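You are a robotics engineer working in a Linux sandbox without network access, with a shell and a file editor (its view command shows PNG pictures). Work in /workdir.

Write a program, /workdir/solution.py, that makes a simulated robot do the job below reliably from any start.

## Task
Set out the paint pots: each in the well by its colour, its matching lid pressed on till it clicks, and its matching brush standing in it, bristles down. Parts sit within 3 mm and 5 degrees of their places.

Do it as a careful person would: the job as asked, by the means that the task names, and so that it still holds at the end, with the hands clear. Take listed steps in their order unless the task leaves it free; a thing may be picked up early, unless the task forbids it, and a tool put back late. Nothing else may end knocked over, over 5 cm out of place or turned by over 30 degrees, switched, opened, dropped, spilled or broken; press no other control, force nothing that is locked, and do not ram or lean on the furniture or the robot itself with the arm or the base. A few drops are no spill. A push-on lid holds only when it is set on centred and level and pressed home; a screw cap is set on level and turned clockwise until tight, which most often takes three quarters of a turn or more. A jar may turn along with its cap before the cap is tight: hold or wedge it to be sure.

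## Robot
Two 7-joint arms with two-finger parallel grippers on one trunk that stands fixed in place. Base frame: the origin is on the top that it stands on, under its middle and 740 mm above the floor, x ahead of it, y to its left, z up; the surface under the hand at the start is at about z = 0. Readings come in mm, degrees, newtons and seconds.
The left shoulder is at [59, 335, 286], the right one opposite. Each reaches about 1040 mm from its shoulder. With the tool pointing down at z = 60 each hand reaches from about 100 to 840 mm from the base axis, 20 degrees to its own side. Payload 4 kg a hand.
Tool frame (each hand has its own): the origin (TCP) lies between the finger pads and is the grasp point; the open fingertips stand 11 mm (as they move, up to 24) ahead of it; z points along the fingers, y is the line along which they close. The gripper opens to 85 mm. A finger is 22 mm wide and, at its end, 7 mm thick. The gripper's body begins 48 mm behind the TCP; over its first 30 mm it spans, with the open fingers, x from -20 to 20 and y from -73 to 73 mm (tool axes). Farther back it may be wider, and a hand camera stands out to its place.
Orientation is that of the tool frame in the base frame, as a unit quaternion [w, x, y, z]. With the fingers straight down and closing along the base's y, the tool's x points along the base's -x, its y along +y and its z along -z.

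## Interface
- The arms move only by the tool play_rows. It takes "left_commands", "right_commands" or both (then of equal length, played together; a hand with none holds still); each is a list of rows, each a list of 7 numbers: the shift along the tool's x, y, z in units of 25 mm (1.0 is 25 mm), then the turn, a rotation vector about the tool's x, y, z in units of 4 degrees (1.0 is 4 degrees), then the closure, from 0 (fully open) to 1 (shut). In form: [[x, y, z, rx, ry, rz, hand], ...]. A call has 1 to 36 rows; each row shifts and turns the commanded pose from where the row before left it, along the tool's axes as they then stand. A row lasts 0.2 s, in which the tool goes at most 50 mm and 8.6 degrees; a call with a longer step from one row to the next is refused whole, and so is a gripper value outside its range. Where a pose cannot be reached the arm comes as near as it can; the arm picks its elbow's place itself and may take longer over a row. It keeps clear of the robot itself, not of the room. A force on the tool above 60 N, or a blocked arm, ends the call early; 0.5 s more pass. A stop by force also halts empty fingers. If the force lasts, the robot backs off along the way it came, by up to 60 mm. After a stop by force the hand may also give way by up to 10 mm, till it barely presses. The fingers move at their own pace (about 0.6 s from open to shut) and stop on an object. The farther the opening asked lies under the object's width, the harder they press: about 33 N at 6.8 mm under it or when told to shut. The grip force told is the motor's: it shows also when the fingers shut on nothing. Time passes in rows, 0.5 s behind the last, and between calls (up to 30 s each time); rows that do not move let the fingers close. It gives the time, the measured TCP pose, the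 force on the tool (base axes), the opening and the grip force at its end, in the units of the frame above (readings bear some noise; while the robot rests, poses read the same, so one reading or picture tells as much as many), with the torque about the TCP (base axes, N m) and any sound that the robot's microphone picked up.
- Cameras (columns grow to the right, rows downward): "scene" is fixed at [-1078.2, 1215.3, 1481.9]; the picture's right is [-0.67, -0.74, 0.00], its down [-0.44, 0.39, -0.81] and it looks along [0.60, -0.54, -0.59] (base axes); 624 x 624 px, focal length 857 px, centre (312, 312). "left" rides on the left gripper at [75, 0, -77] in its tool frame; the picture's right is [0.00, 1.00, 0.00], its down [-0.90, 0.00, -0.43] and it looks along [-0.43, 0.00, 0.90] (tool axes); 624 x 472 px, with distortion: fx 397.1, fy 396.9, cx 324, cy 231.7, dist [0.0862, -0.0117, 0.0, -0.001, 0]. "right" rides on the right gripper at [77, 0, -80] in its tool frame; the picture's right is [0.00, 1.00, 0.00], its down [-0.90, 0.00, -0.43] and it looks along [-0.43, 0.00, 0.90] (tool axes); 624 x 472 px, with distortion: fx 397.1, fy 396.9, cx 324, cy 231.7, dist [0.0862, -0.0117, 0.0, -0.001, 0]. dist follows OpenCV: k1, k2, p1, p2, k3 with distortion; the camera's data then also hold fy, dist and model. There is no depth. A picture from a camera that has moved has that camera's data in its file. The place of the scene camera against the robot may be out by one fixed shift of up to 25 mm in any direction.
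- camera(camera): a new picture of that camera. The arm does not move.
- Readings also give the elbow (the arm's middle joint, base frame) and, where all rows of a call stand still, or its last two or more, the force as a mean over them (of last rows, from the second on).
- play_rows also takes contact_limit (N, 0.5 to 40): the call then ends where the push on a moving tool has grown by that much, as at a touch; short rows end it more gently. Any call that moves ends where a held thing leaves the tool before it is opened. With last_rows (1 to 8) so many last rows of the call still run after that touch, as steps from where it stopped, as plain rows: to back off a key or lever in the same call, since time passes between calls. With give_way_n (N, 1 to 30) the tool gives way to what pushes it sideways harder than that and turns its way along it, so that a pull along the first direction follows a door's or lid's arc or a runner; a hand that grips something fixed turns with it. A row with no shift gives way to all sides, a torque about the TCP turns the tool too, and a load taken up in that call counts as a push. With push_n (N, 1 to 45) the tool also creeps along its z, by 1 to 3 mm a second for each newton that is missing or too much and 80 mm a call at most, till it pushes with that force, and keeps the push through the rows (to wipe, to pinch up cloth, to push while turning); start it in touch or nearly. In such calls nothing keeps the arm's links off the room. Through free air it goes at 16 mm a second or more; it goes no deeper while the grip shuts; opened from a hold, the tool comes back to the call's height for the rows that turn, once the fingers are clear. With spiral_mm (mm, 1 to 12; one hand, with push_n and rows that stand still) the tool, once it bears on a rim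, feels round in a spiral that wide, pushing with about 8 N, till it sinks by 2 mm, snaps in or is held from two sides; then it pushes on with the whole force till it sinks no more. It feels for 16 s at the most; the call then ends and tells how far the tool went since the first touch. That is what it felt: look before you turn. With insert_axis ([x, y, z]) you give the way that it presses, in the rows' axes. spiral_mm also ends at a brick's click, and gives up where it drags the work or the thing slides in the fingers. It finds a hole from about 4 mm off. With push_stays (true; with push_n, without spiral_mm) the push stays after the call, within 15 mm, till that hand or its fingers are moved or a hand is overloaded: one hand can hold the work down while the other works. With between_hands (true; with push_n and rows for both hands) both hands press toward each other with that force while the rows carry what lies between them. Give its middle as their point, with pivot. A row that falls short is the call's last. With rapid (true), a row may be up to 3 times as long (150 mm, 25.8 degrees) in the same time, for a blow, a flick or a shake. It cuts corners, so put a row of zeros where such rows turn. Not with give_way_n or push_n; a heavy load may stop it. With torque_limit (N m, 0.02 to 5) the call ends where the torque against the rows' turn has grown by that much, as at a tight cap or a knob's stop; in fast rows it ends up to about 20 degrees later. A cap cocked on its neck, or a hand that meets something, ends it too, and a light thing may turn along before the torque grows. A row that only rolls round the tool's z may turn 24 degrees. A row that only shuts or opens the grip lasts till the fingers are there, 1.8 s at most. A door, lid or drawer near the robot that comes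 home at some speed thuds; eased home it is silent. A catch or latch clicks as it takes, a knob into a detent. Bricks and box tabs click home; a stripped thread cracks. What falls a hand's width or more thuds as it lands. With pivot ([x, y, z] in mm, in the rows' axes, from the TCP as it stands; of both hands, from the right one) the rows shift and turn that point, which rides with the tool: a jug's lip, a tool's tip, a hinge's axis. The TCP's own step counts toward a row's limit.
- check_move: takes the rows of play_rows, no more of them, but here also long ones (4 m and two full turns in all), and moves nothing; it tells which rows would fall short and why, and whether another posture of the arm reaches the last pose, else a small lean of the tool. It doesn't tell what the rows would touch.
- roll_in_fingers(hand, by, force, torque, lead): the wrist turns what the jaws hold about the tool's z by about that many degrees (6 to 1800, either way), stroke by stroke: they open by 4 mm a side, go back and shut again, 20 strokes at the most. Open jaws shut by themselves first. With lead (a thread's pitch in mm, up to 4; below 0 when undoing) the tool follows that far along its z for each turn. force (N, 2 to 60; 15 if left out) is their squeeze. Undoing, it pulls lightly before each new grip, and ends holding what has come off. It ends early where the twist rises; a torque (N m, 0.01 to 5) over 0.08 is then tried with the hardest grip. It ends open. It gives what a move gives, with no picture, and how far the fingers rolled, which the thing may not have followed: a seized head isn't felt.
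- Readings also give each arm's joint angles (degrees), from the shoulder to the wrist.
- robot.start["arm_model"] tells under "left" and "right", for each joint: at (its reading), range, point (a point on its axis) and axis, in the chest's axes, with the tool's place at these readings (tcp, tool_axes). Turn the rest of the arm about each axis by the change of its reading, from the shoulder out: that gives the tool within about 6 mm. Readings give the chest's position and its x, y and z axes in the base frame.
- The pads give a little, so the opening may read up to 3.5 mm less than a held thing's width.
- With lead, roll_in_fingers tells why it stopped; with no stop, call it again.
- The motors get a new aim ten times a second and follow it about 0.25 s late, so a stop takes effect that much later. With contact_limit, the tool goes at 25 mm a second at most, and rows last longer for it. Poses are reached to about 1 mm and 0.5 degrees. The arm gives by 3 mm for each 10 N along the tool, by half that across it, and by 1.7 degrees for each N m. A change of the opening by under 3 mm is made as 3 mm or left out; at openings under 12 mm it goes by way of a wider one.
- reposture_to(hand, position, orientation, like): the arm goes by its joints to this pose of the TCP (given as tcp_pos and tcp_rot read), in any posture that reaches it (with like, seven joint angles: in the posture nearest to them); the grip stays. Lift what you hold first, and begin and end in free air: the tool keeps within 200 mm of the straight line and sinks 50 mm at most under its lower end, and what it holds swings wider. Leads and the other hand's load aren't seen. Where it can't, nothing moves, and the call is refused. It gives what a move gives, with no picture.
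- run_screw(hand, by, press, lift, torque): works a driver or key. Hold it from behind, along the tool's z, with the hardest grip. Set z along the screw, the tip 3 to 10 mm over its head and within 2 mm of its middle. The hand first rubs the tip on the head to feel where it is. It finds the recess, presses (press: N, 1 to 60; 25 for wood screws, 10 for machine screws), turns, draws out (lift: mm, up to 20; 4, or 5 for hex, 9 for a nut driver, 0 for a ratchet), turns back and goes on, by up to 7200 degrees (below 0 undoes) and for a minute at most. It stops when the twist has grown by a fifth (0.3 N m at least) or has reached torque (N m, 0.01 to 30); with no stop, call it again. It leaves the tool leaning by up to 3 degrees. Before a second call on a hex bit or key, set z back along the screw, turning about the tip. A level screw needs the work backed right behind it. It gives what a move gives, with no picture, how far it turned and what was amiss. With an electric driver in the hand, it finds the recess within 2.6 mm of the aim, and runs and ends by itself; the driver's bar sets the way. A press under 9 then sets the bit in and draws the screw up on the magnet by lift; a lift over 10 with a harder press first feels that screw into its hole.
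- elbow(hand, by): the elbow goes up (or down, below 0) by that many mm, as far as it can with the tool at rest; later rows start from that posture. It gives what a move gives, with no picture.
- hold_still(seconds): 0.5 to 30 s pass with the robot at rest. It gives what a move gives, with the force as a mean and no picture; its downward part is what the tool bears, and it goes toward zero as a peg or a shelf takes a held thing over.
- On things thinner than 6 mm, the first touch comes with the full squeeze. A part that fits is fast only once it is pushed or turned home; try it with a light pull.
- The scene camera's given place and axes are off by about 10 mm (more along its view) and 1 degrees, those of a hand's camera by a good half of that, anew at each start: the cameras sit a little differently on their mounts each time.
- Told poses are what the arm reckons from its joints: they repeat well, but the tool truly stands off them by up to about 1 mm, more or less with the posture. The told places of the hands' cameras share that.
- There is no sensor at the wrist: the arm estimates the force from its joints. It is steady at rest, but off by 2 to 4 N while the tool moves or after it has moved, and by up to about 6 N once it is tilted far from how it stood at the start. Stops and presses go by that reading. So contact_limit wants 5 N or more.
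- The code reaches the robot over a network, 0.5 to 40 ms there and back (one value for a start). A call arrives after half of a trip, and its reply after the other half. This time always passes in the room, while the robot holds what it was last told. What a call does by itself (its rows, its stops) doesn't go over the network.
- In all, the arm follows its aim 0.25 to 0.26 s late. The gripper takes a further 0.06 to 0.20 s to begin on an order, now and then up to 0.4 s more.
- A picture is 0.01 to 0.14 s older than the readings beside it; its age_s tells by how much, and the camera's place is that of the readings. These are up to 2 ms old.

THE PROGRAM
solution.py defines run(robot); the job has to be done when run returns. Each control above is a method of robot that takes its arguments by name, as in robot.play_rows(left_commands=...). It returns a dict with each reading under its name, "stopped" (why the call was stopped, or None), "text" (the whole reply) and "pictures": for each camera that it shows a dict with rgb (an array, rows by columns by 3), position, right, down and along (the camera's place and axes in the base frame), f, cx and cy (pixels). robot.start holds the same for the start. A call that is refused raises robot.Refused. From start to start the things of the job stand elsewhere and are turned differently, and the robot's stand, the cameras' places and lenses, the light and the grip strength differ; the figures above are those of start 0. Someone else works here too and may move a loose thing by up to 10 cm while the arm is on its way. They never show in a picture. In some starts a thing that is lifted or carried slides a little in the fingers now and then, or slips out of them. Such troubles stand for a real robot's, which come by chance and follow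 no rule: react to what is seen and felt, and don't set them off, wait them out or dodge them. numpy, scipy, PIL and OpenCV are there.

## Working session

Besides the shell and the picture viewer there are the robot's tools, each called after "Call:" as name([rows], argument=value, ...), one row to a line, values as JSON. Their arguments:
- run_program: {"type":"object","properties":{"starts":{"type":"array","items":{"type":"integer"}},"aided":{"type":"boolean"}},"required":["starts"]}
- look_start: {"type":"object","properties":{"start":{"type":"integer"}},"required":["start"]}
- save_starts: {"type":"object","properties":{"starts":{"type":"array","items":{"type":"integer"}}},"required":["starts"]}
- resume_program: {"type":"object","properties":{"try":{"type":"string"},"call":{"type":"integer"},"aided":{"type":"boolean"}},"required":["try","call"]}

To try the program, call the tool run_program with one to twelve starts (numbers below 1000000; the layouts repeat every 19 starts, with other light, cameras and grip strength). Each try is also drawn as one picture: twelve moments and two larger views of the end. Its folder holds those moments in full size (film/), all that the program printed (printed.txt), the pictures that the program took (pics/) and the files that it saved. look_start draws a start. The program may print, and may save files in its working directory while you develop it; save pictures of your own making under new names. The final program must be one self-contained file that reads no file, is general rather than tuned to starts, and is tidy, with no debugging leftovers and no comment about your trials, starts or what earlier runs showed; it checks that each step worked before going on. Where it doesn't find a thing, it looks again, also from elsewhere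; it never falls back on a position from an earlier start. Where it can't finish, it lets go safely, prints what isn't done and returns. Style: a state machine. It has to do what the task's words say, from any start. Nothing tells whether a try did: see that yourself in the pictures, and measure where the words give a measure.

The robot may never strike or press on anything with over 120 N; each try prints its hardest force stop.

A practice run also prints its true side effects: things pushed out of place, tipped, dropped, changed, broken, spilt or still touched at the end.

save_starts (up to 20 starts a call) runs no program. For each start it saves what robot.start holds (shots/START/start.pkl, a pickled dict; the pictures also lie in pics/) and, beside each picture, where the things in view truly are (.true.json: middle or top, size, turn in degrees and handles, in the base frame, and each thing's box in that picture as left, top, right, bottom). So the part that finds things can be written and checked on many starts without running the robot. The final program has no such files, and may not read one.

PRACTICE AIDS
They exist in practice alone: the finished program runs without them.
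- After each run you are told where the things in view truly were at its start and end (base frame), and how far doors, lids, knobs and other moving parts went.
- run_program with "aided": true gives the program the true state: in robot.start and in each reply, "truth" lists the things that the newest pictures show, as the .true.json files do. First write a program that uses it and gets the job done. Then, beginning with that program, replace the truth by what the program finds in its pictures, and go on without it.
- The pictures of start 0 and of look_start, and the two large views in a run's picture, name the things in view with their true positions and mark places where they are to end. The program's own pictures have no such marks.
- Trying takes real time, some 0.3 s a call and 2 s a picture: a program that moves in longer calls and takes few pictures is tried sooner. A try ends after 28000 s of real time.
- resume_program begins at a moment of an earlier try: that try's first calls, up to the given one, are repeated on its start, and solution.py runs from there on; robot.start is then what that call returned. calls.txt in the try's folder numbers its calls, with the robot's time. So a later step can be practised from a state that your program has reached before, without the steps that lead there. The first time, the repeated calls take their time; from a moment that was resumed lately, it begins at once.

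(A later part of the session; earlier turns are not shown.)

View /workdir/v/scenes0.png

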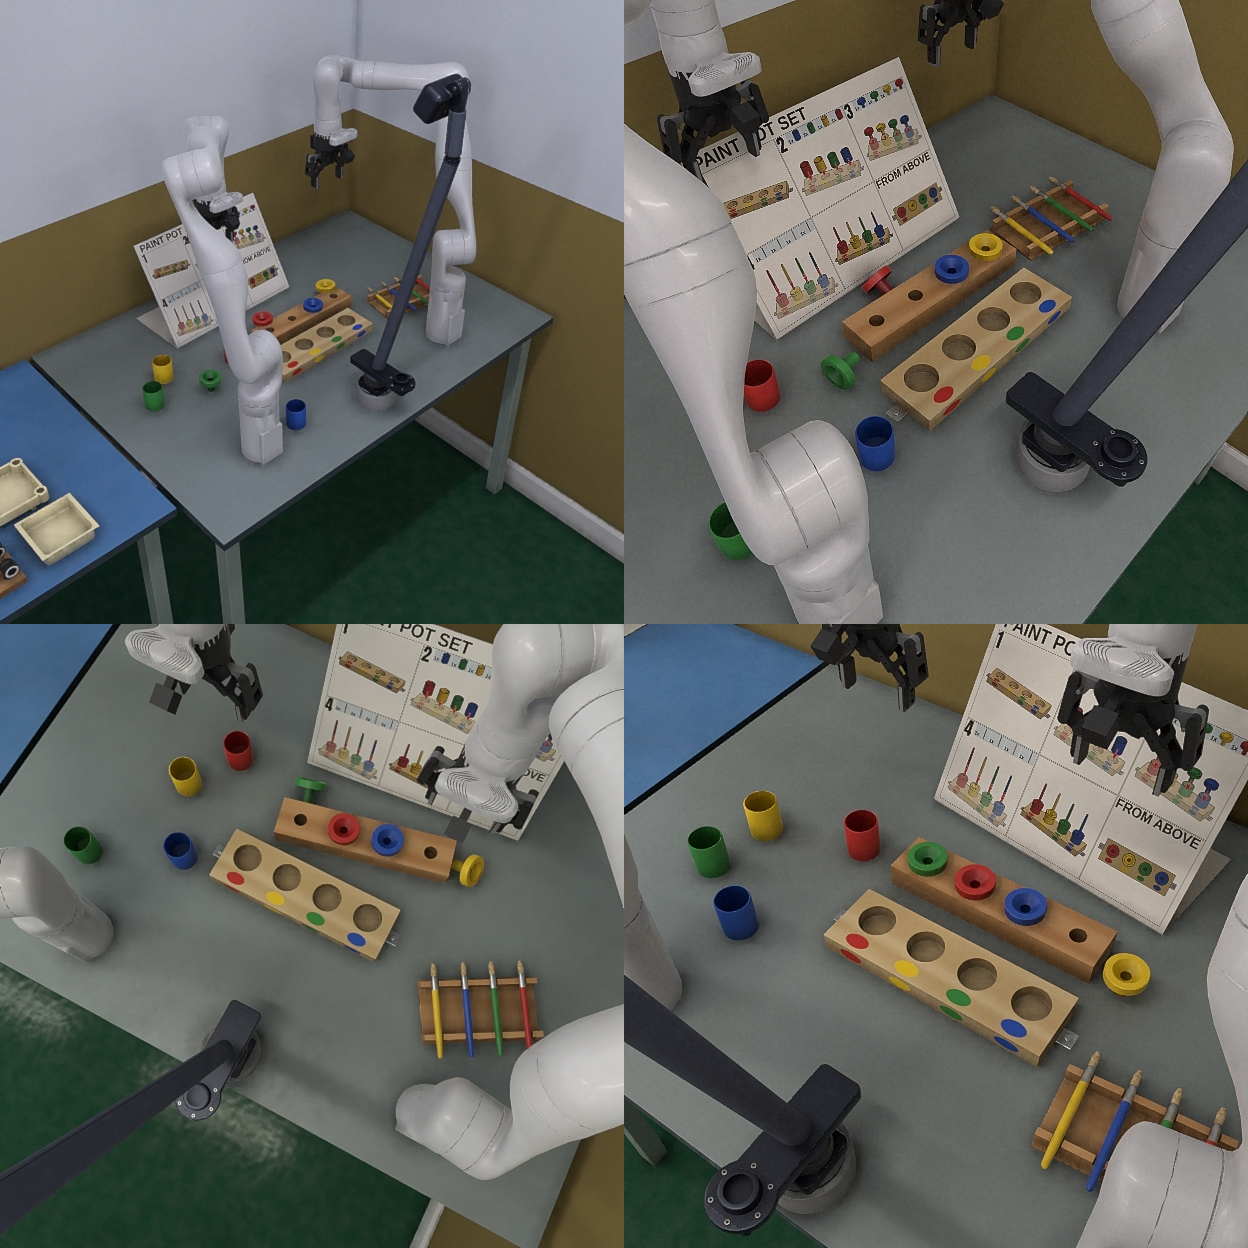

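View /workdir/v/scenes1.png

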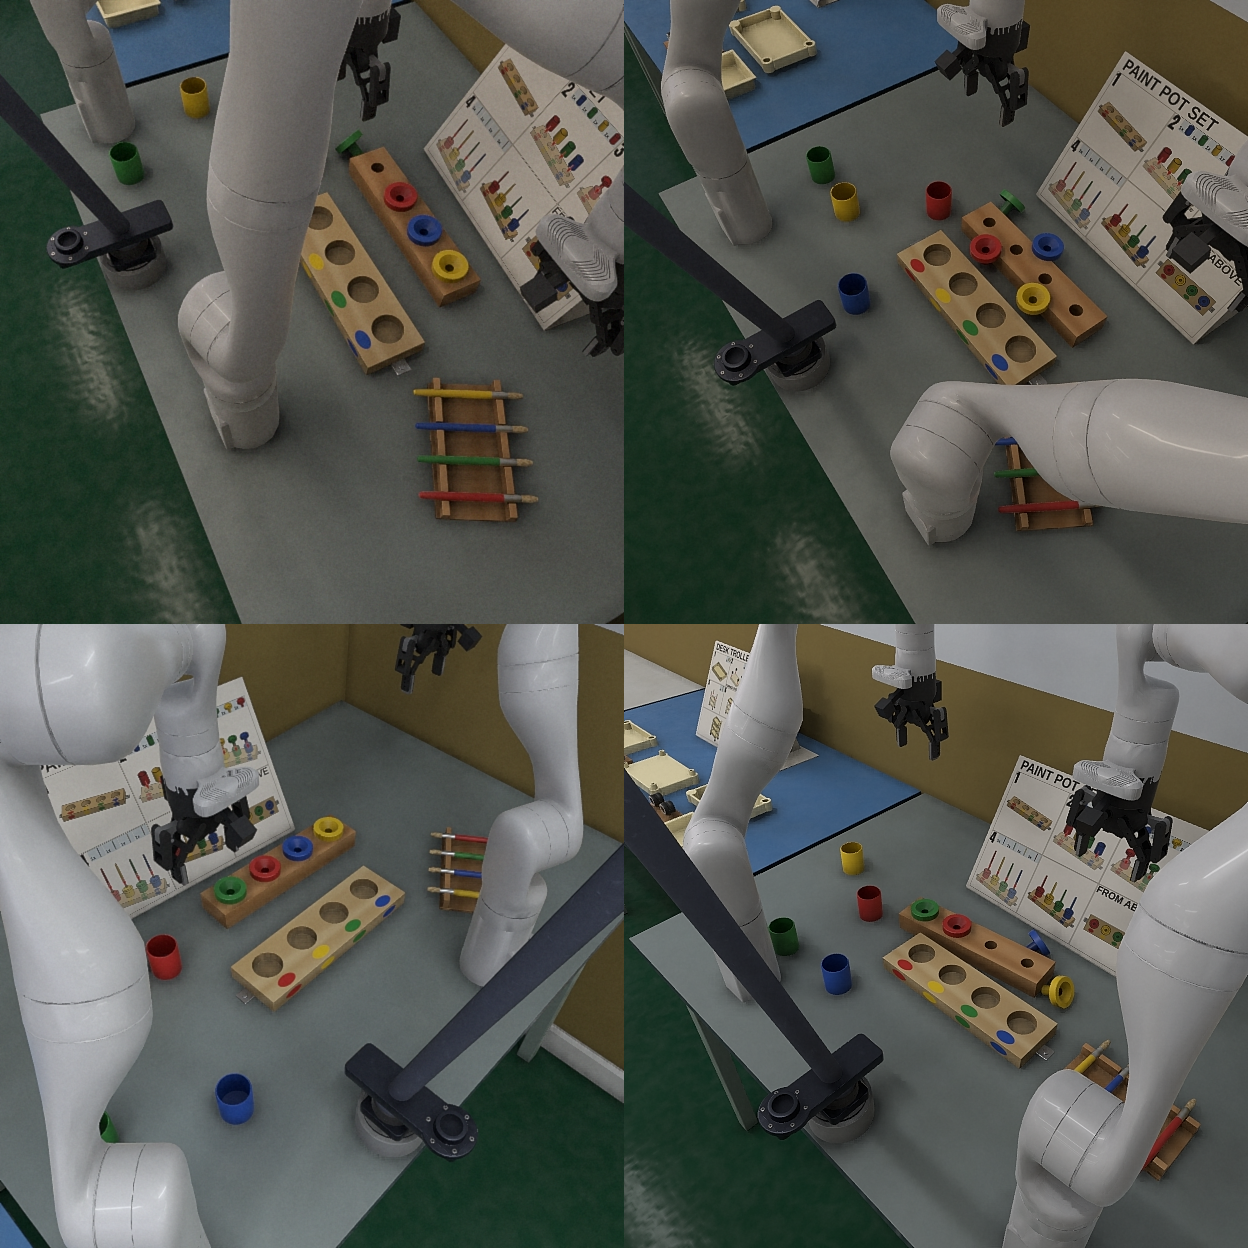

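View /workdir/v/scenes2.png

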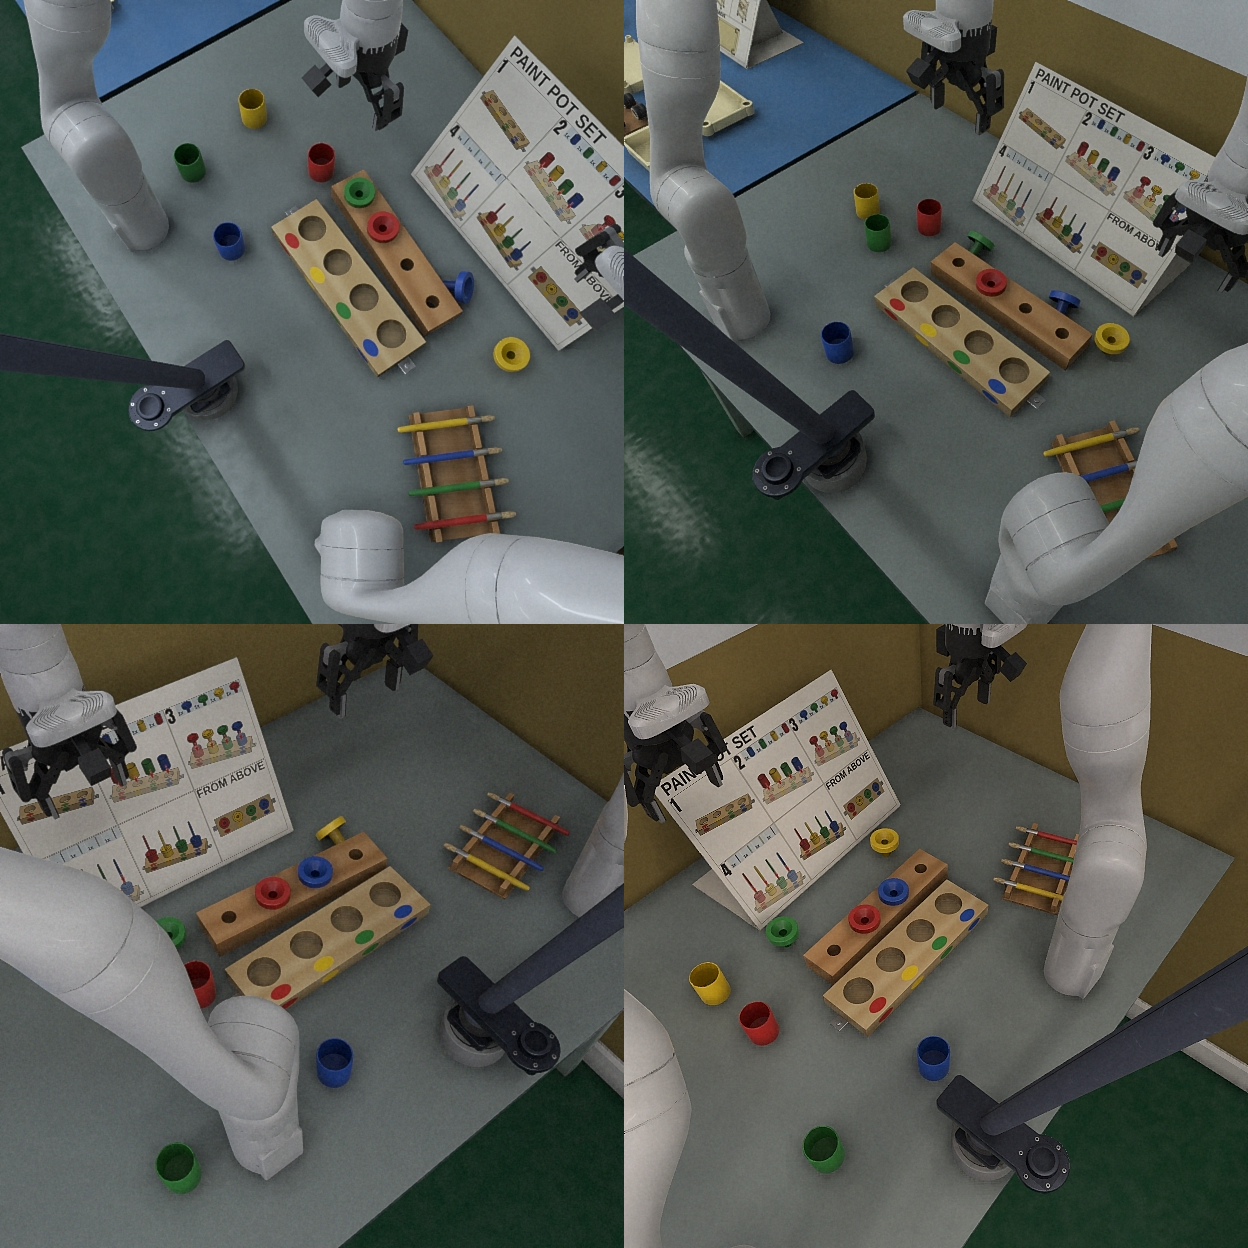

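View /workdir/v/scenes3.png

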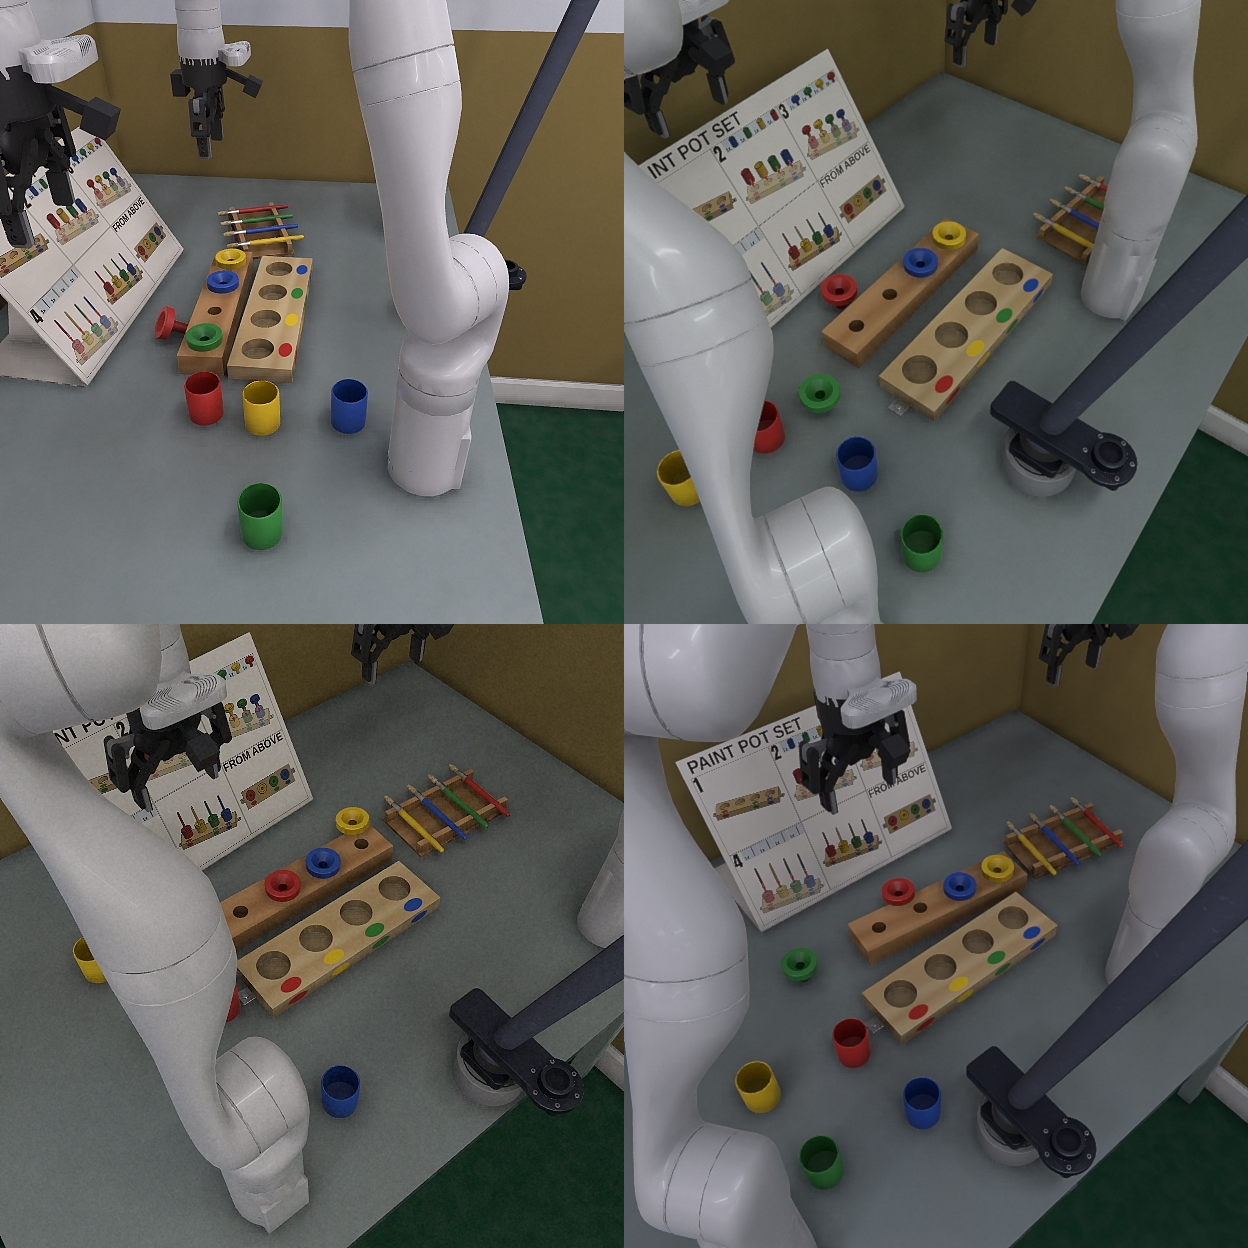

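View /workdir/v/scenes4.png

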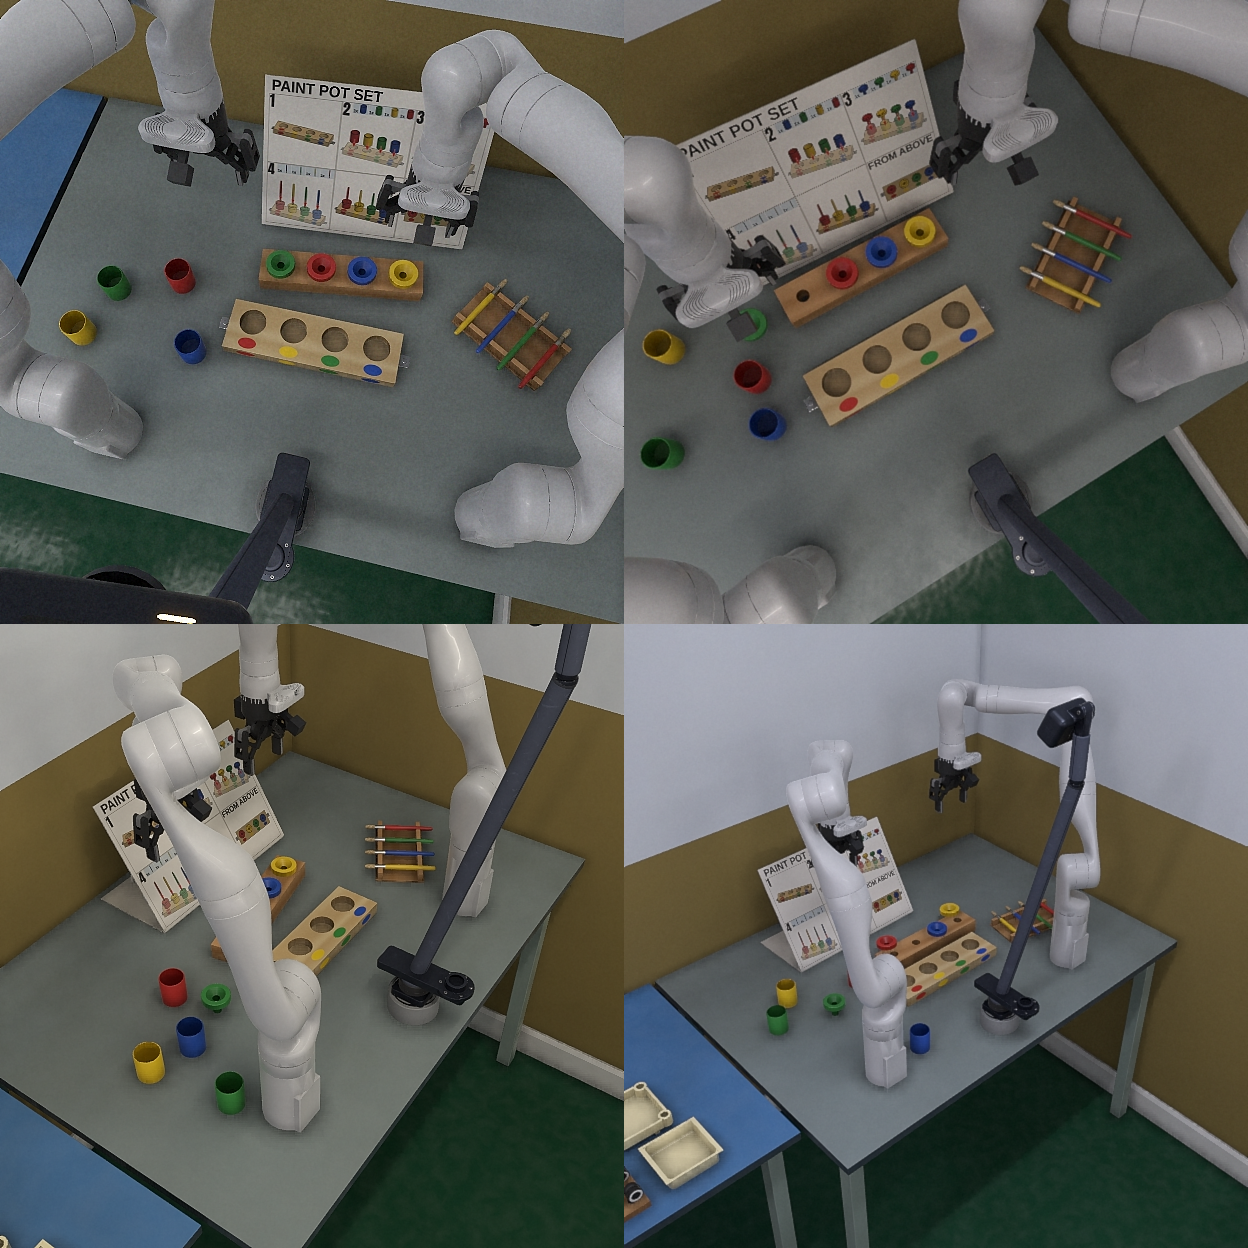

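```bash
mkdir -p /workdir/dev && cd /workdir && cat > dev/base0.py <<'EOF'
import numpy as np, time, pickle
from scipy.spatial.transform import Rotation as Rot
def quat_R(q): return Rot.from_quat([q[1],q[2],q[3],q[0]]).as_matrix()
DOWN=np.diag([-1.,1,-1])
def Rz(d): return Rot.from_euler('z',d,degrees=True).as_matrix()
def Ry(d): return Rot.from_euler('y',d,degrees=True).as_matrix()
def Rx(d): return Rot.from_euler('x',d,degrees=True).as_matrix()
class B:
    def __init__(s,robot):
        s.r=robot; s.last=robot.start; s.g={'left':0.,'right':0.}; s.shots=[]
    def pose(s,h): return np.array(s.last[h+'_tcp_pos'],float),quat_R(s.last[h+'_tcp_rot'])
    def rows(s,p0,R0,p1,R1,g,step=40,ang=7):
        rv=Rot.from_matrix(R0.T@R1).as_rotvec(); n=max(1,int(np.ceil(max(np.linalg.norm(p1-p0)/step,np.degrees(np.linalg.norm(rv))/ang))))
        out=[]
        for i in range(n):
            R=R0@Rot.from_rotvec(rv*i/n).as_matrix()
            out.append([*(R.T@(p1-p0)/n/25),*(np.degrees(rv)/n/4),g])
        return [[float(v) for v in r] for r in out]
    def go(s,h,p,R=None,g=None,step=40,ang=7,say=True,**kw):
        p0,R0=s.pose(h); R=R0 if R is None else R
        if g is not None: s.g[h]=g
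        rows=s.rows(p0,R0,np.array(p,float),R,s.g[h],step,ang)
        for i in range(0,len(rows),36):
            t=time.time()
            s.last=s.r.play_rows(**{h+'_commands':rows[i:i+36]},**kw)
            if s.last['stopped']: break
        p1,R1=s.pose(h)
        if say: print(h,'go',np.round(p,1),'err',np.round(p1-p,1),np.round(np.degrees(Rot.from_matrix(R1@R.T).as_rotvec()),2),s.last['stopped'],'F',s.last[h+'_ft_force'],'w',s.last[h+'_gripper_width'],'q',s.last[h+'_joint angles'],'t',s.last['clock'],list(s.last.get('pictures',{})))
        return s.last
    def grip(s,h,g):
        s.g[h]=g; s.last=s.r.play_rows(**{h+'_commands':[[0,0,0,0,0,0,g]]})
        print(h,'grip',g,s.last[h+'_gripper_width'],s.last[h+'_grip_force'],s.last[h+'_ft_force'],s.last['clock'])
    def pic(s,c):
        r=s.r.camera(camera=c); s.shots.append((c,r)); return r
    def save(s): pickle.dump(s.shots,open('shots.pkl','wb'))
EOF
cat > dev/p1.py <<'EOF'
def run(robot):
    b=B(robot)
    print([k for k in dir(robot) if not k.startswith('_')])
    r=b.go('left',[400,157,324],DOWN); print(r['text']); print(r.keys())
    r=b.pic('left'); print(r['text']); print(r.keys())
    r=robot.check_move(left_commands=[[0,0,4,0,0,0,0],[-30,0,0,0,0,0,0],[0,0,0,0,0,50,0]]); print(r)
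    b.go('right',[400,-400,330],DOWN)
    b.go('left',[300,-50,300],DOWN); b.pic('left')
    b.go('left',[300,-50,150],DOWN); b.pic('left')
    b.go('left',[330,-100,90],DOWN); b.pic('left')
    b.go('left',[330,100,90],DOWN); b.pic('left')
    b.go('left',[330,100,200],DOWN)
    b.go('left',[305,200,100],Rz(-90)@Ry(30)@DOWN); b.pic('left')
    b.go('left',[305,200,200],Rz(-90)@DOWN); b.pic('left')
    b.go('left',[330,200,300],DOWN); b.pic('left')
    b.go('left',[330,300,300],DOWN)
    b.go('right',[330,-400,300],DOWN); b.pic('right')
    b.go('right',[350,-400,100],DOWN); b.pic('right')
    b.go('right',[350,-400,300],DOWN)
    b.go('right',[400,-100,300],Ry(-30)@DOWN); b.pic('right')
    b.go('right',[400,-300,300],DOWN)
    for g in (0.2,0.4,0.6,0.8,1.0):
        b.grip('right',g); b.pic('right')
    b.pic('scene')
    b.save()
EOF
cat dev/base0.py dev/p1.py > solution.py
```

```text
(no output)
```

Call:
run_program(starts=[1], aided=true)

```text
start 1: the program ran to its end; ended at 36 s after 39 calls; force stops 0; side effects: none; picture: runs/002_start1/film.png
truly, at the start (base frame, mm): red paint pot middle [364.0, 212.0, 30.0], turned -16.0 degrees; red chubby brush middle [296.0, -470.0, 24.0], turned -98.0 degrees; yellow chubby brush middle [317.0, -321.0, 24.0], turned -98.0 degrees; green paint pot middle [208.0, 361.0, 30.0], turned -108.0 degrees; green chubby brush middle [303.0, -420.0, 24.0], turned -98.0 degrees; blue paint pot middle [175.0, 162.0, 30.0], turned -19.0 degrees; blue chubby brush middle [310.0, -372.0, 24.0], turned -98.0 degrees; red funnel lid middle [392.0, -54.0, 20.0], turned -106.0 degrees; yellow funnel lid middle [318.0, -224.0, 29.0], turned -93.0 degrees; green funnel lid middle [305.0, 103.0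, 29.0], turned -172.0 degrees; blue funnel lid middle [323.0, -144.0, 29.0], turned -93.0 degrees; leaflet middle [533.0, -79.0, 133.0], turned -90.0 degrees; brush rest middle [306.0, -396.0, 13.0], turned -98.0 degrees; lid block middle [325.0, -104.0, 19.0], turned -93.0 degrees
truly, at the end (base frame, mm): red paint pot middle [364.0, 212.0, 30.0], turned -16.0 degrees; red chubby brush middle [296.0, -470.0, 24.0], turned -98.0 degrees; yellow paint pot middle [209.0, 261.0, 30.0], turned -117.0 degrees; yellow chubby brush middle [317.0, -321.0, 24.0], turned -98.0 degrees; green paint pot middle [208.0, 361.0, 30.0], turned -108.0 degrees; green chubby brush middle [303.0, -420.0, 24.0], turned -98.0 degrees; blue paint pot middle [175.0, 162.0, 30.0], turned -19.0 degrees; blue chubby brush middle [310.0, -372.0, 24.0], turned -98.0 degrees; red funnel lid middle [392.0, -54.0, 20.0], turned -106.0 degrees; yellow funnel lid middle [318.0, -224.0, 29.0], turned -93.0 degrees; green funnel lid middle [305.0, 103.0, 29.0], turned -172.0 degrees; blue funnel lid middle [323.0, -144.0, 29.0], turned -93.0 degrees; brush rest middle [306.0, -396.0, 13.0], turned -98.0 degrees; leaflet middle [533.0, -79.0, 133.0], turned -90.0 degrees; lid block middle [325.0, -104.0, 19.0], turned -93.0 degrees
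[ 0.   -0.11  0.  ] None F [-0.9, 1.0, 0.1] w 85.1 q [40.0, 6.9, 59.1, 98.2, -6.1, 78.2, -159.8] t 3.4 []
left go [300 -50 300] err [-0.4  0.  -0.2] [0.11 0.   0.  ] None F [-0.1, -0.2, -0.6] w 85.1 q [32.4, 24.6, -38.7, 82.3, 15.4, 78.6, 108.4] t 5.3 []
left go [300 -50 150] err [-0.3  0.2  0.3] [0.11 0.   0.  ] None F [-1.0, -0.4, -0.2] w 85.1 q [34.6, 33.6, -34.9, 98.5, 22.8, 55.1, 101.7] t 6.8 []
left go [ 330 -100   90] err [ 0.5 -1.2  0.3] [0.11 0.   0.  ] None F [-0.6, -0.3, -0.3] w 85.1 q [40.0, 44.5, -30.0, 89.9, 26.2, 52.8, 101.0] t 8.1 []
left go [330 100  90] err [-0.6  0.1 -1.3] [-0.34 -0.11  0.  ] None F [0.1, 0.5, -0.2] w 85.1 q [15.6, 30.7, -33.3, 120.7, 28.1, 36.0, 111.7] t 9.8 []
left go [330 100 200] err [-0.2  0.2  0.1] [-0.34 -0.11  0.  ] None F [-2.3, -0.4, -1.7] w 85.1 q [7.0, 18.5, -42.0, 111.4, 14.9, 55.3, 123.9] t 10.9 []
left go [305 200 100] err [ 0.   0.2 -0.1] [0.18 0.49 0.05] None F [-1.2, -2.2, -0.6] w 85.1 q [10.9, 48.9, -58.8, 117.1, 50.2, 79.2, 169.6] t 14.2 []
left go [305 200 200] err [0.5 0.2 0.4] [ 0.32 -0.32  0.08] None F [-0.8, 1.1, -0.4] w 85.1 q [-30.9, 51.7, -106.5, 122.7, 49.7, 81.8, 175.3] t 15.8 []
left go [330 200 300] err [-0.1  0.   1.3] [-0.23 -0.11 -0.11] None F [-1.3, 0.9, -0.6] w 85.1 q [-44.7, 29.7, -101.6, 106.3, 29.4, 81.3, 116.7] t 18.9 []
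left go [330 300 300] err [-0.4  0.3 -0.9] [-0.34  0.23  0.11] None F [-0.9, -0.9, -0.8] w 85.1 q [-64.2, 37.8, -112.5, 110.3, 34.2, 86.8, 124.4] t 20.1 []
right go [ 330 -400  300] err [-0.1  0.3  0.3] [ 0.   -0.11  0.  ] None F [-0.6, 0.1, 0.3] w 85.1 q [44.4, -7.4, 53.4, 112.0, 6.2, 72.4, -173.0] t 21.1 []
right go [ 350 -400  100] err [-0.5 -1.  -0.1] [-0.11  0.11  0.  ] None F [-0.9, 0.3, 0.1] w 85.1 q [23.0, 24.6, 48.2, 131.6, -31.8, 35.8, -130.8] t 22.9 []
right go [ 350 -400  300] err [-0.7 -0.3  0.4] [ 0.   -0.23  0.  ] None F [-1.5, 1.1, 0.3] w 85.1 q [47.9, -3.4, 59.8, 109.6, 3.0, 71.9, -169.0] t 24.6 []
right go [ 400 -100  300] err [ 0.3  0.1 -0.5] [-0.05  0.34 -0.25] None F [-1.4, -0.4, -0.7] w 85.1 q [-66.5, -42.9, -68.9, 112.6, -43.4, 57.4, -172.1] t 29.0 []
right go [ 400 -300  300] err [ 0.9 -0.3  0.2] [ 0.34 -0.23  0.23] None F [-0.5, 0.7, -0.1] w 85.1 q [-114.6, -27.8, -86.9, 100.4, -28.5, 82.3, -147.5] t 30.8 []
right grip 0.2 67.8 0.1 [-1.2, 0.2, -0.3] 31.7
right grip 0.4 51.2 0.1 [-1.1, 0.2, -0.3] 32.8
right grip 0.6 34.6 0.2 [-1.2, 0.2, -0.3] 33.8
right grip 0.8 17.3 0.0 [-1.2, 0.2, -0.3] 34.7
right grip 1.0 0.0 33.1 [-1.1, 0.2, -0.3] 35.8
```

```bash
cd /workdir; ls -R runs | head -70; head -c 6000 runs/002_start1/printed.txt; cat runs/002_start1/calls.txt | head
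```

```text
runs:
002_start1

runs/002_start1:
calls.txt
film
film.png
pics
printed.txt
shots.pkl
solution.py

runs/002_start1/film:
00_0s.png
01_5s.png
02_5s.png
03_11s.png
04_19s.png
05_25s.png
06_25s.png
07_31s.png
08_36s.png
09_36s.png
10_36s.png
11_36s.png

runs/002_start1/pics:
000_left.json
000_left.png
000_right.json
000_right.png
000_scene.json
000_scene.png
002_left.json
002_left.png
007_left.json
007_left.png
009_left.json
009_left.png
011_left.json
011_left.png
013_left.json
013_left.png
017_left.json
017_left.png
019_left.json
019_left.png
022_left.json
022_left.png
025_right.json
025_right.png
027_right.json
027_right.png
031_right.json
031_right.png
035_right.json
035_right.png
037_right.json
037_right.png
039_right.json
039_right.png
041_right.json
041_right.png
044_right.json
044_right.png
045_scene.json
045_scene.png
['Refused', 'start']
left go [400 157 324] err [-0.5  0.5  0.3] [ 0.   -0.11  0.11] None F [-0.7, -2.2, -0.7] w 85.1 q [-0.3, 12.7, -33.9, 91.3, 7.2, 78.2, 145.6] t 1.7 []
clock: 1.7
left_tcp_pos: [399.5, 157.5, 324.3]
left_tcp_rot: [0.001, -0.001, 1.0, 0.0]
left_ft_force: [-0.7, -2.2, -0.7]
left_wrist_torque: [0.3, -0.14, -0.03]
left_gripper_width: 85.1
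left_grip_force: 0.0
left_joint angles: [-0.3, 12.7, -33.9, 91.3, 7.2, 78.2, 145.6]
left_elbow: [149.0, 337.3, 697.0]
right_tcp_pos: [551.2, -386.1, 255.6]
right_tcp_rot: [0.0, 0.0, 1.0, 0.0]
right_ft_force: [0.2, 0.0, 0.0]
right_wrist_torque: [0.0, 0.01, -0.01]
right_gripper_width: 85.1
right_grip_force: 0.1
right_joint angles: [23.4, 33.5, 51.5, 81.2, -26.2, 77.8, -151.1]
right_elbow: [280.1, -243.1, 634.0]
left joints allow a turn about the tool's z of: [30.0, -330.0]
chest position: [0.0, -0.1, 285.7]
chest axes: [[1.0, 0.0001, 0.0], [-0.0001, 1.0, 0.0], [0.0, 0.0, 1.0]]
dict_keys(['stopped', 'text', 'clock', 'left_tcp_pos', 'left_tcp_rot', 'left_ft_force', 'left_wrist_torque', 'left_gripper_width', 'left_grip_force', 'left_joint angles', 'left_elbow', 'right_tcp_pos', 'right_tcp_rot', 'right_ft_force', 'right_wrist_torque', 'right_gripper_width', 'right_grip_force', 'right_joint angles', 'right_elbow', "left joints allow a turn about the tool's z of", 'chest position', 'chest axes', 'truth', 'pictures'])
taken
dict_keys(['stopped', 'text', 'taken', 'truth', 'pictures'])
{'stopped': None, 'text': 'left hand would fall short: row 2, 3 (row 2: joint 4 at its end (1 is at the shoulder); short by 419.0 mm and 0.0 degrees; no clear posture reaches the last pose from here)', 'left hand would fall short': 'row 2, 3 (row 2: joint 4 at its end (1 is at the shoulder); short by 419.0 mm and 0.0 degrees; no clear posture reaches the last pose from here)', 'truth': [{'name': 'red paint pot', 'centre': [364.0, 212.0, 30.0], 'size': [50.0, 50.0, 60.0], 'yaw': -16.0, 'tilt': 0, 'foot_top_z': [0.0, 60.0]}, {'name': 'red chubby brush', 'centre': [296.0, -470.0, 24.0], 'size': [11.0, 11.0, 160.0], 'yaw': -98.0, 'tilt': 90, 'foot_top_z': [18.0, 31.0]}, {'name': 'yellow chubby brush', 'centre':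 [317.0, -321.0, 24.0], 'size': [11.0, 11.0, 160.0], 'yaw': -98.0, 'tilt': 90, 'foot_top_z': [18.0, 31.0]}, {'name': 'green paint pot', 'centre': [208.0, 361.0, 30.0], 'size': [50.0, 50.0, 60.0], 'yaw': -108.0, 'tilt': 0, 'foot_top_z': [0.0, 60.0]}, {'name': 'green chubby brush', 'centre': [303.0, -420.0, 24.0], 'size': [11.0, 11.0, 160.0], 'yaw': -98.0, 'tilt': 90, 'foot_top_z': [18.0, 31.0]}, {'name': 'blue paint pot', 'centre': [175.0, 162.0, 30.0], 'size': [50.0, 50.0, 60.0], 'yaw': -19.0, 'tilt': 0, 'foot_top_z': [0.0, 60.0]}, {'name': 'blue chubby brush', 'centre': [310.0, -372.0, 24.0], 'size': [11.0, 11.0, 160.0], 'yaw': -98.0, 'tilt': 90, 'foot_top_z': [18.0, 31.0]}, {'name': 'red funnel lid', 'centre': [392.0, -54.0, 20.0], 'size': [57.0, 57.0, 45.0], 'yaw': -106.0, 'tilt': 60, 'foot_top_z': [-26.0, 66.0]}, {'name': 'yellow funnel lid', 'centre': [318.0, -224.0, 29.0], 'size': [57.0, 57.0, 45.0], 'yaw': -93.0, 'tilt': 0, 'foot_top_z': [6.0, 51.0]}, {'name': 'green funnel lid', 'centre': [305.0, 103.0, 29.0], 'size': [57.0, 57.0, 45.0], 'yaw': -172.0, 'tilt': 90, 'foot_top_z': [-11.0, 68.0]}, {'name': 'blue funnel lid', 'centre': [323.0, -144.0, 29.0], 'size': [57.0, 57.0, 45.0], 'yaw': -93.0, 'tilt': 0, 'foot_top_z': [6.0, 51.0]}, {'name': 'brush rest', 'centre': [306.0, -396.0, 13.0], 'size': [200.0, 110.0, 26.0], 'yaw': -98.0, 'tilt': 0, 'foot_top_z': [0.0, 26.0]}, {'name': 'leaflet', 'centre': [533.0, -79.0, 133.0], 'size': [420.0, 193.0, 265.0], 'yaw': -90.0, 'tilt': 0, 'foot_top_z': [0.0, 265.0]}, {'name': 'lid block', 'centre': [325.0, -104.0, 19.0], 'size': [320.0, 70.0, 38.0], 'yaw': -93.0, 'tilt': 0, 'foot_top_z': [0.0, 38.0]}], 'pictures': {}}
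right go [ 400 -400  330] err [ 0.  -0.5 -0.8] [ 0.   -0.11  0.  ] None F [-0.9, 1.0, 0.1] w 85.1 q [40.0, 6.9, 59.1, 98.2, -6.1, 78.2, -159.8] t 3.4 []
left go [300 -50 300] err [-0.4  0.  -0.2] [0.11 0.   0.  ] None F [-0.1, -0.2, -0.6] w 85.1 q [32.4, 24.6, -38.7, 82.3, 15.4, 78.6, 108.4] t 5.3 []
left go [300 -50 150] err [-0.3  0.2  0.3] [0.11 0.   0.  ] None F [-1.0, -0.4, -0.2] w 85.1 q [34.6, 33.6, -34.9, 98.5, 22.8, 55.1, 101.7] t 6.8 []
left go [ 330 -100   90] err [ 0.5 -1.2  0.3] [0.11 0.   0.  ] None F [-0.6, -0.3, -0.3] w 85.1 q [40.0, 44.5, -30.0, 89.9, 26.2, 52.8, 101.0] t 8.1 []
left go [330 100  90] err [-0.6  0.1 -1.3] [-0.34 -0.11  0.  ] None F [0.1, 0.5, -0.2] w 85.1 q [15.6, 30.7, -33.3, 120.7, 28.1, 36.0, 111.7] t 9.8 []
left go [330 100 200] err [-0.2  0.2  0.1] [-0.34 -0.11  0.  ] None F [-2.3, -0.4, -1.7] w 85.1 q [7.0, 18.5, -42.0, 111.4, 14.9, 55.3, 123.9] t 10.9 []
left go [305 200 100] err [ 0.   0.2 -0.1] [0.18 0.49 0.05] None F [-1.2, -2.2, -0.6] w 85.1 q [10.9, 48.9, -58.8, 117.1, 50.2, 79.2, 169.6] t 14.2 []
left go [305 200 200] err [0.5 0.2 0.4] [ 0.32 -0.32  0.08] None F [-0.8, 1.1, -0.4] w 85.1 q [-30.9, 51.7, -106.5, 122.7, 49.7, 81.8, 175.3] t 15.8 []
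left go [330 200 300] err [-0.1  0.   1.3] [-0.23 -0.11 -0.11] None F [-1.3, 0.9, -0.6] w 85.1 q [-44.7, 29.7, -101.6, 106.3, 29.4, 81.3, 116.7] t 18.9 []
left go [330 300 300] err [-0.4  0.3 -0.9] [-0.34  0.23  0.11] None F [-0.9, -0.9, -0.8] w 85.1 q [-64.2, 37.8, -112.5, 110.3, 34.2, 86.8, 124.4] t 20.1 []
right go [ 330 -400  300] err [-0.1  0.3  0.3] [ 0.   -0.11  0.  ] None F [-0.6, 0.1, 0.3] w 85.1 q [44.4, -7.4, 53.4, 112.0, 6.2, 72.4, -173.0] t 21.1 []
right go [ 350 -400  100] err [-0.5 -1.  -0.1] [-0.11  0.11  0.  ] None F [-0.9, 0.3, 0.1] w 85.1 q [23.0, 24.6, 48.2, 131.6, -31.8, 35.8, -130.8] t 22.9 []
right go [ 350 -400  300] err [-0.7 -0.3  0.4] [ 0.   -0.23  0.  ] None F [-1.5, 1.1, 0.3] w 85.1 q [47.9, -3.4, 59.8, 109.6, 3.0, 71.9, -169.0] t 24.6 []
right go [ 400 -100  300] err [ 0.3  0.1 -0.5] [-0.05  0.34 -0.25] None F [-1.4, -0.4, -0.7] w 85.1 q [-66.5, -42.9, -68.9, 112.6, -43.4, 57.4, -172.1] t 21 1.7 s play_rows
2 1.7 s camera
3 1.8 s check_move
4 3.4 s play_rows
5 5.3 s play_rows
6 5.3 s camera
7 6.8 s play_rows
8 6.8 s camera
9 8.1 s play_rows
10 8.1 s camera
```

View /workdir/runs/002_start1/film.png

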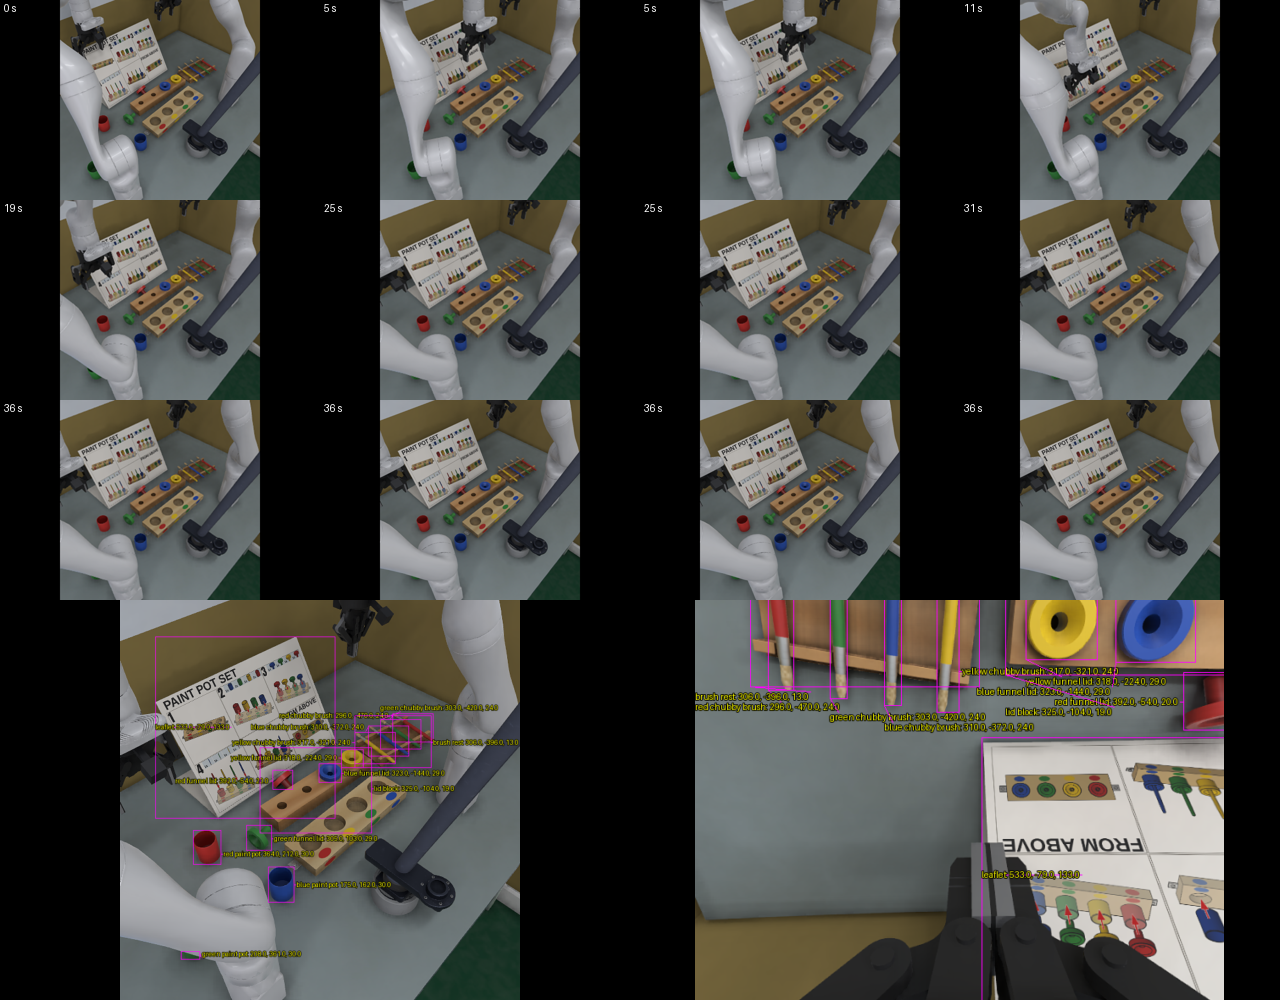

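```bash
cd /workdir; cat > dev/mont.py <<'EOF'
import sys,cv2,numpy as np,os
def mont(files,out,cols=2,scale=1.0):
    ims=[]
    for f in files:
        im=cv2.imread(f) if isinstance(f,str) else f
        im=cv2.resize(im,None,fx=scale,fy=scale,interpolation=cv2.INTER_AREA if scale<1 else cv2.INTER_CUBIC)
        if isinstance(f,str): cv2.putText(im,os.path.basename(f),(4,14),0,0.45,(255,255,255),1)
        ims.append(im)
    h=max(i.shape[0] for i in ims); w=max(i.shape[1] for i in ims)
    rows=(len(ims)+cols-1)//cols
    M=np.zeros((rows*h,cols*w,3),np.uint8)
    for k,i in enumerate(ims): M[k//cols*h:k//cols*h+i.shape[0],k%cols*w:k%cols*w+i.shape[1]]=i
    cv2.imwrite(out,M)
if __name__=='__main__':
    mont(sys.argv[4:],sys.argv[1],int(sys.argv[2]),float(sys.argv[3]))
EOF
P=runs/002_start1/pics; python3 dev/mont.py v/a.png 2 1 $P/007_left.png $P/009_left.png $P/011_left.png $P/013_left.png $P/017_left.png $P/019_left.png;  python3 dev/mont.py v/b.png 2 1 $P/022_left.png $P/025_right.png $P/027_right.png $P/031_right.png
```

```text
(no output)
```

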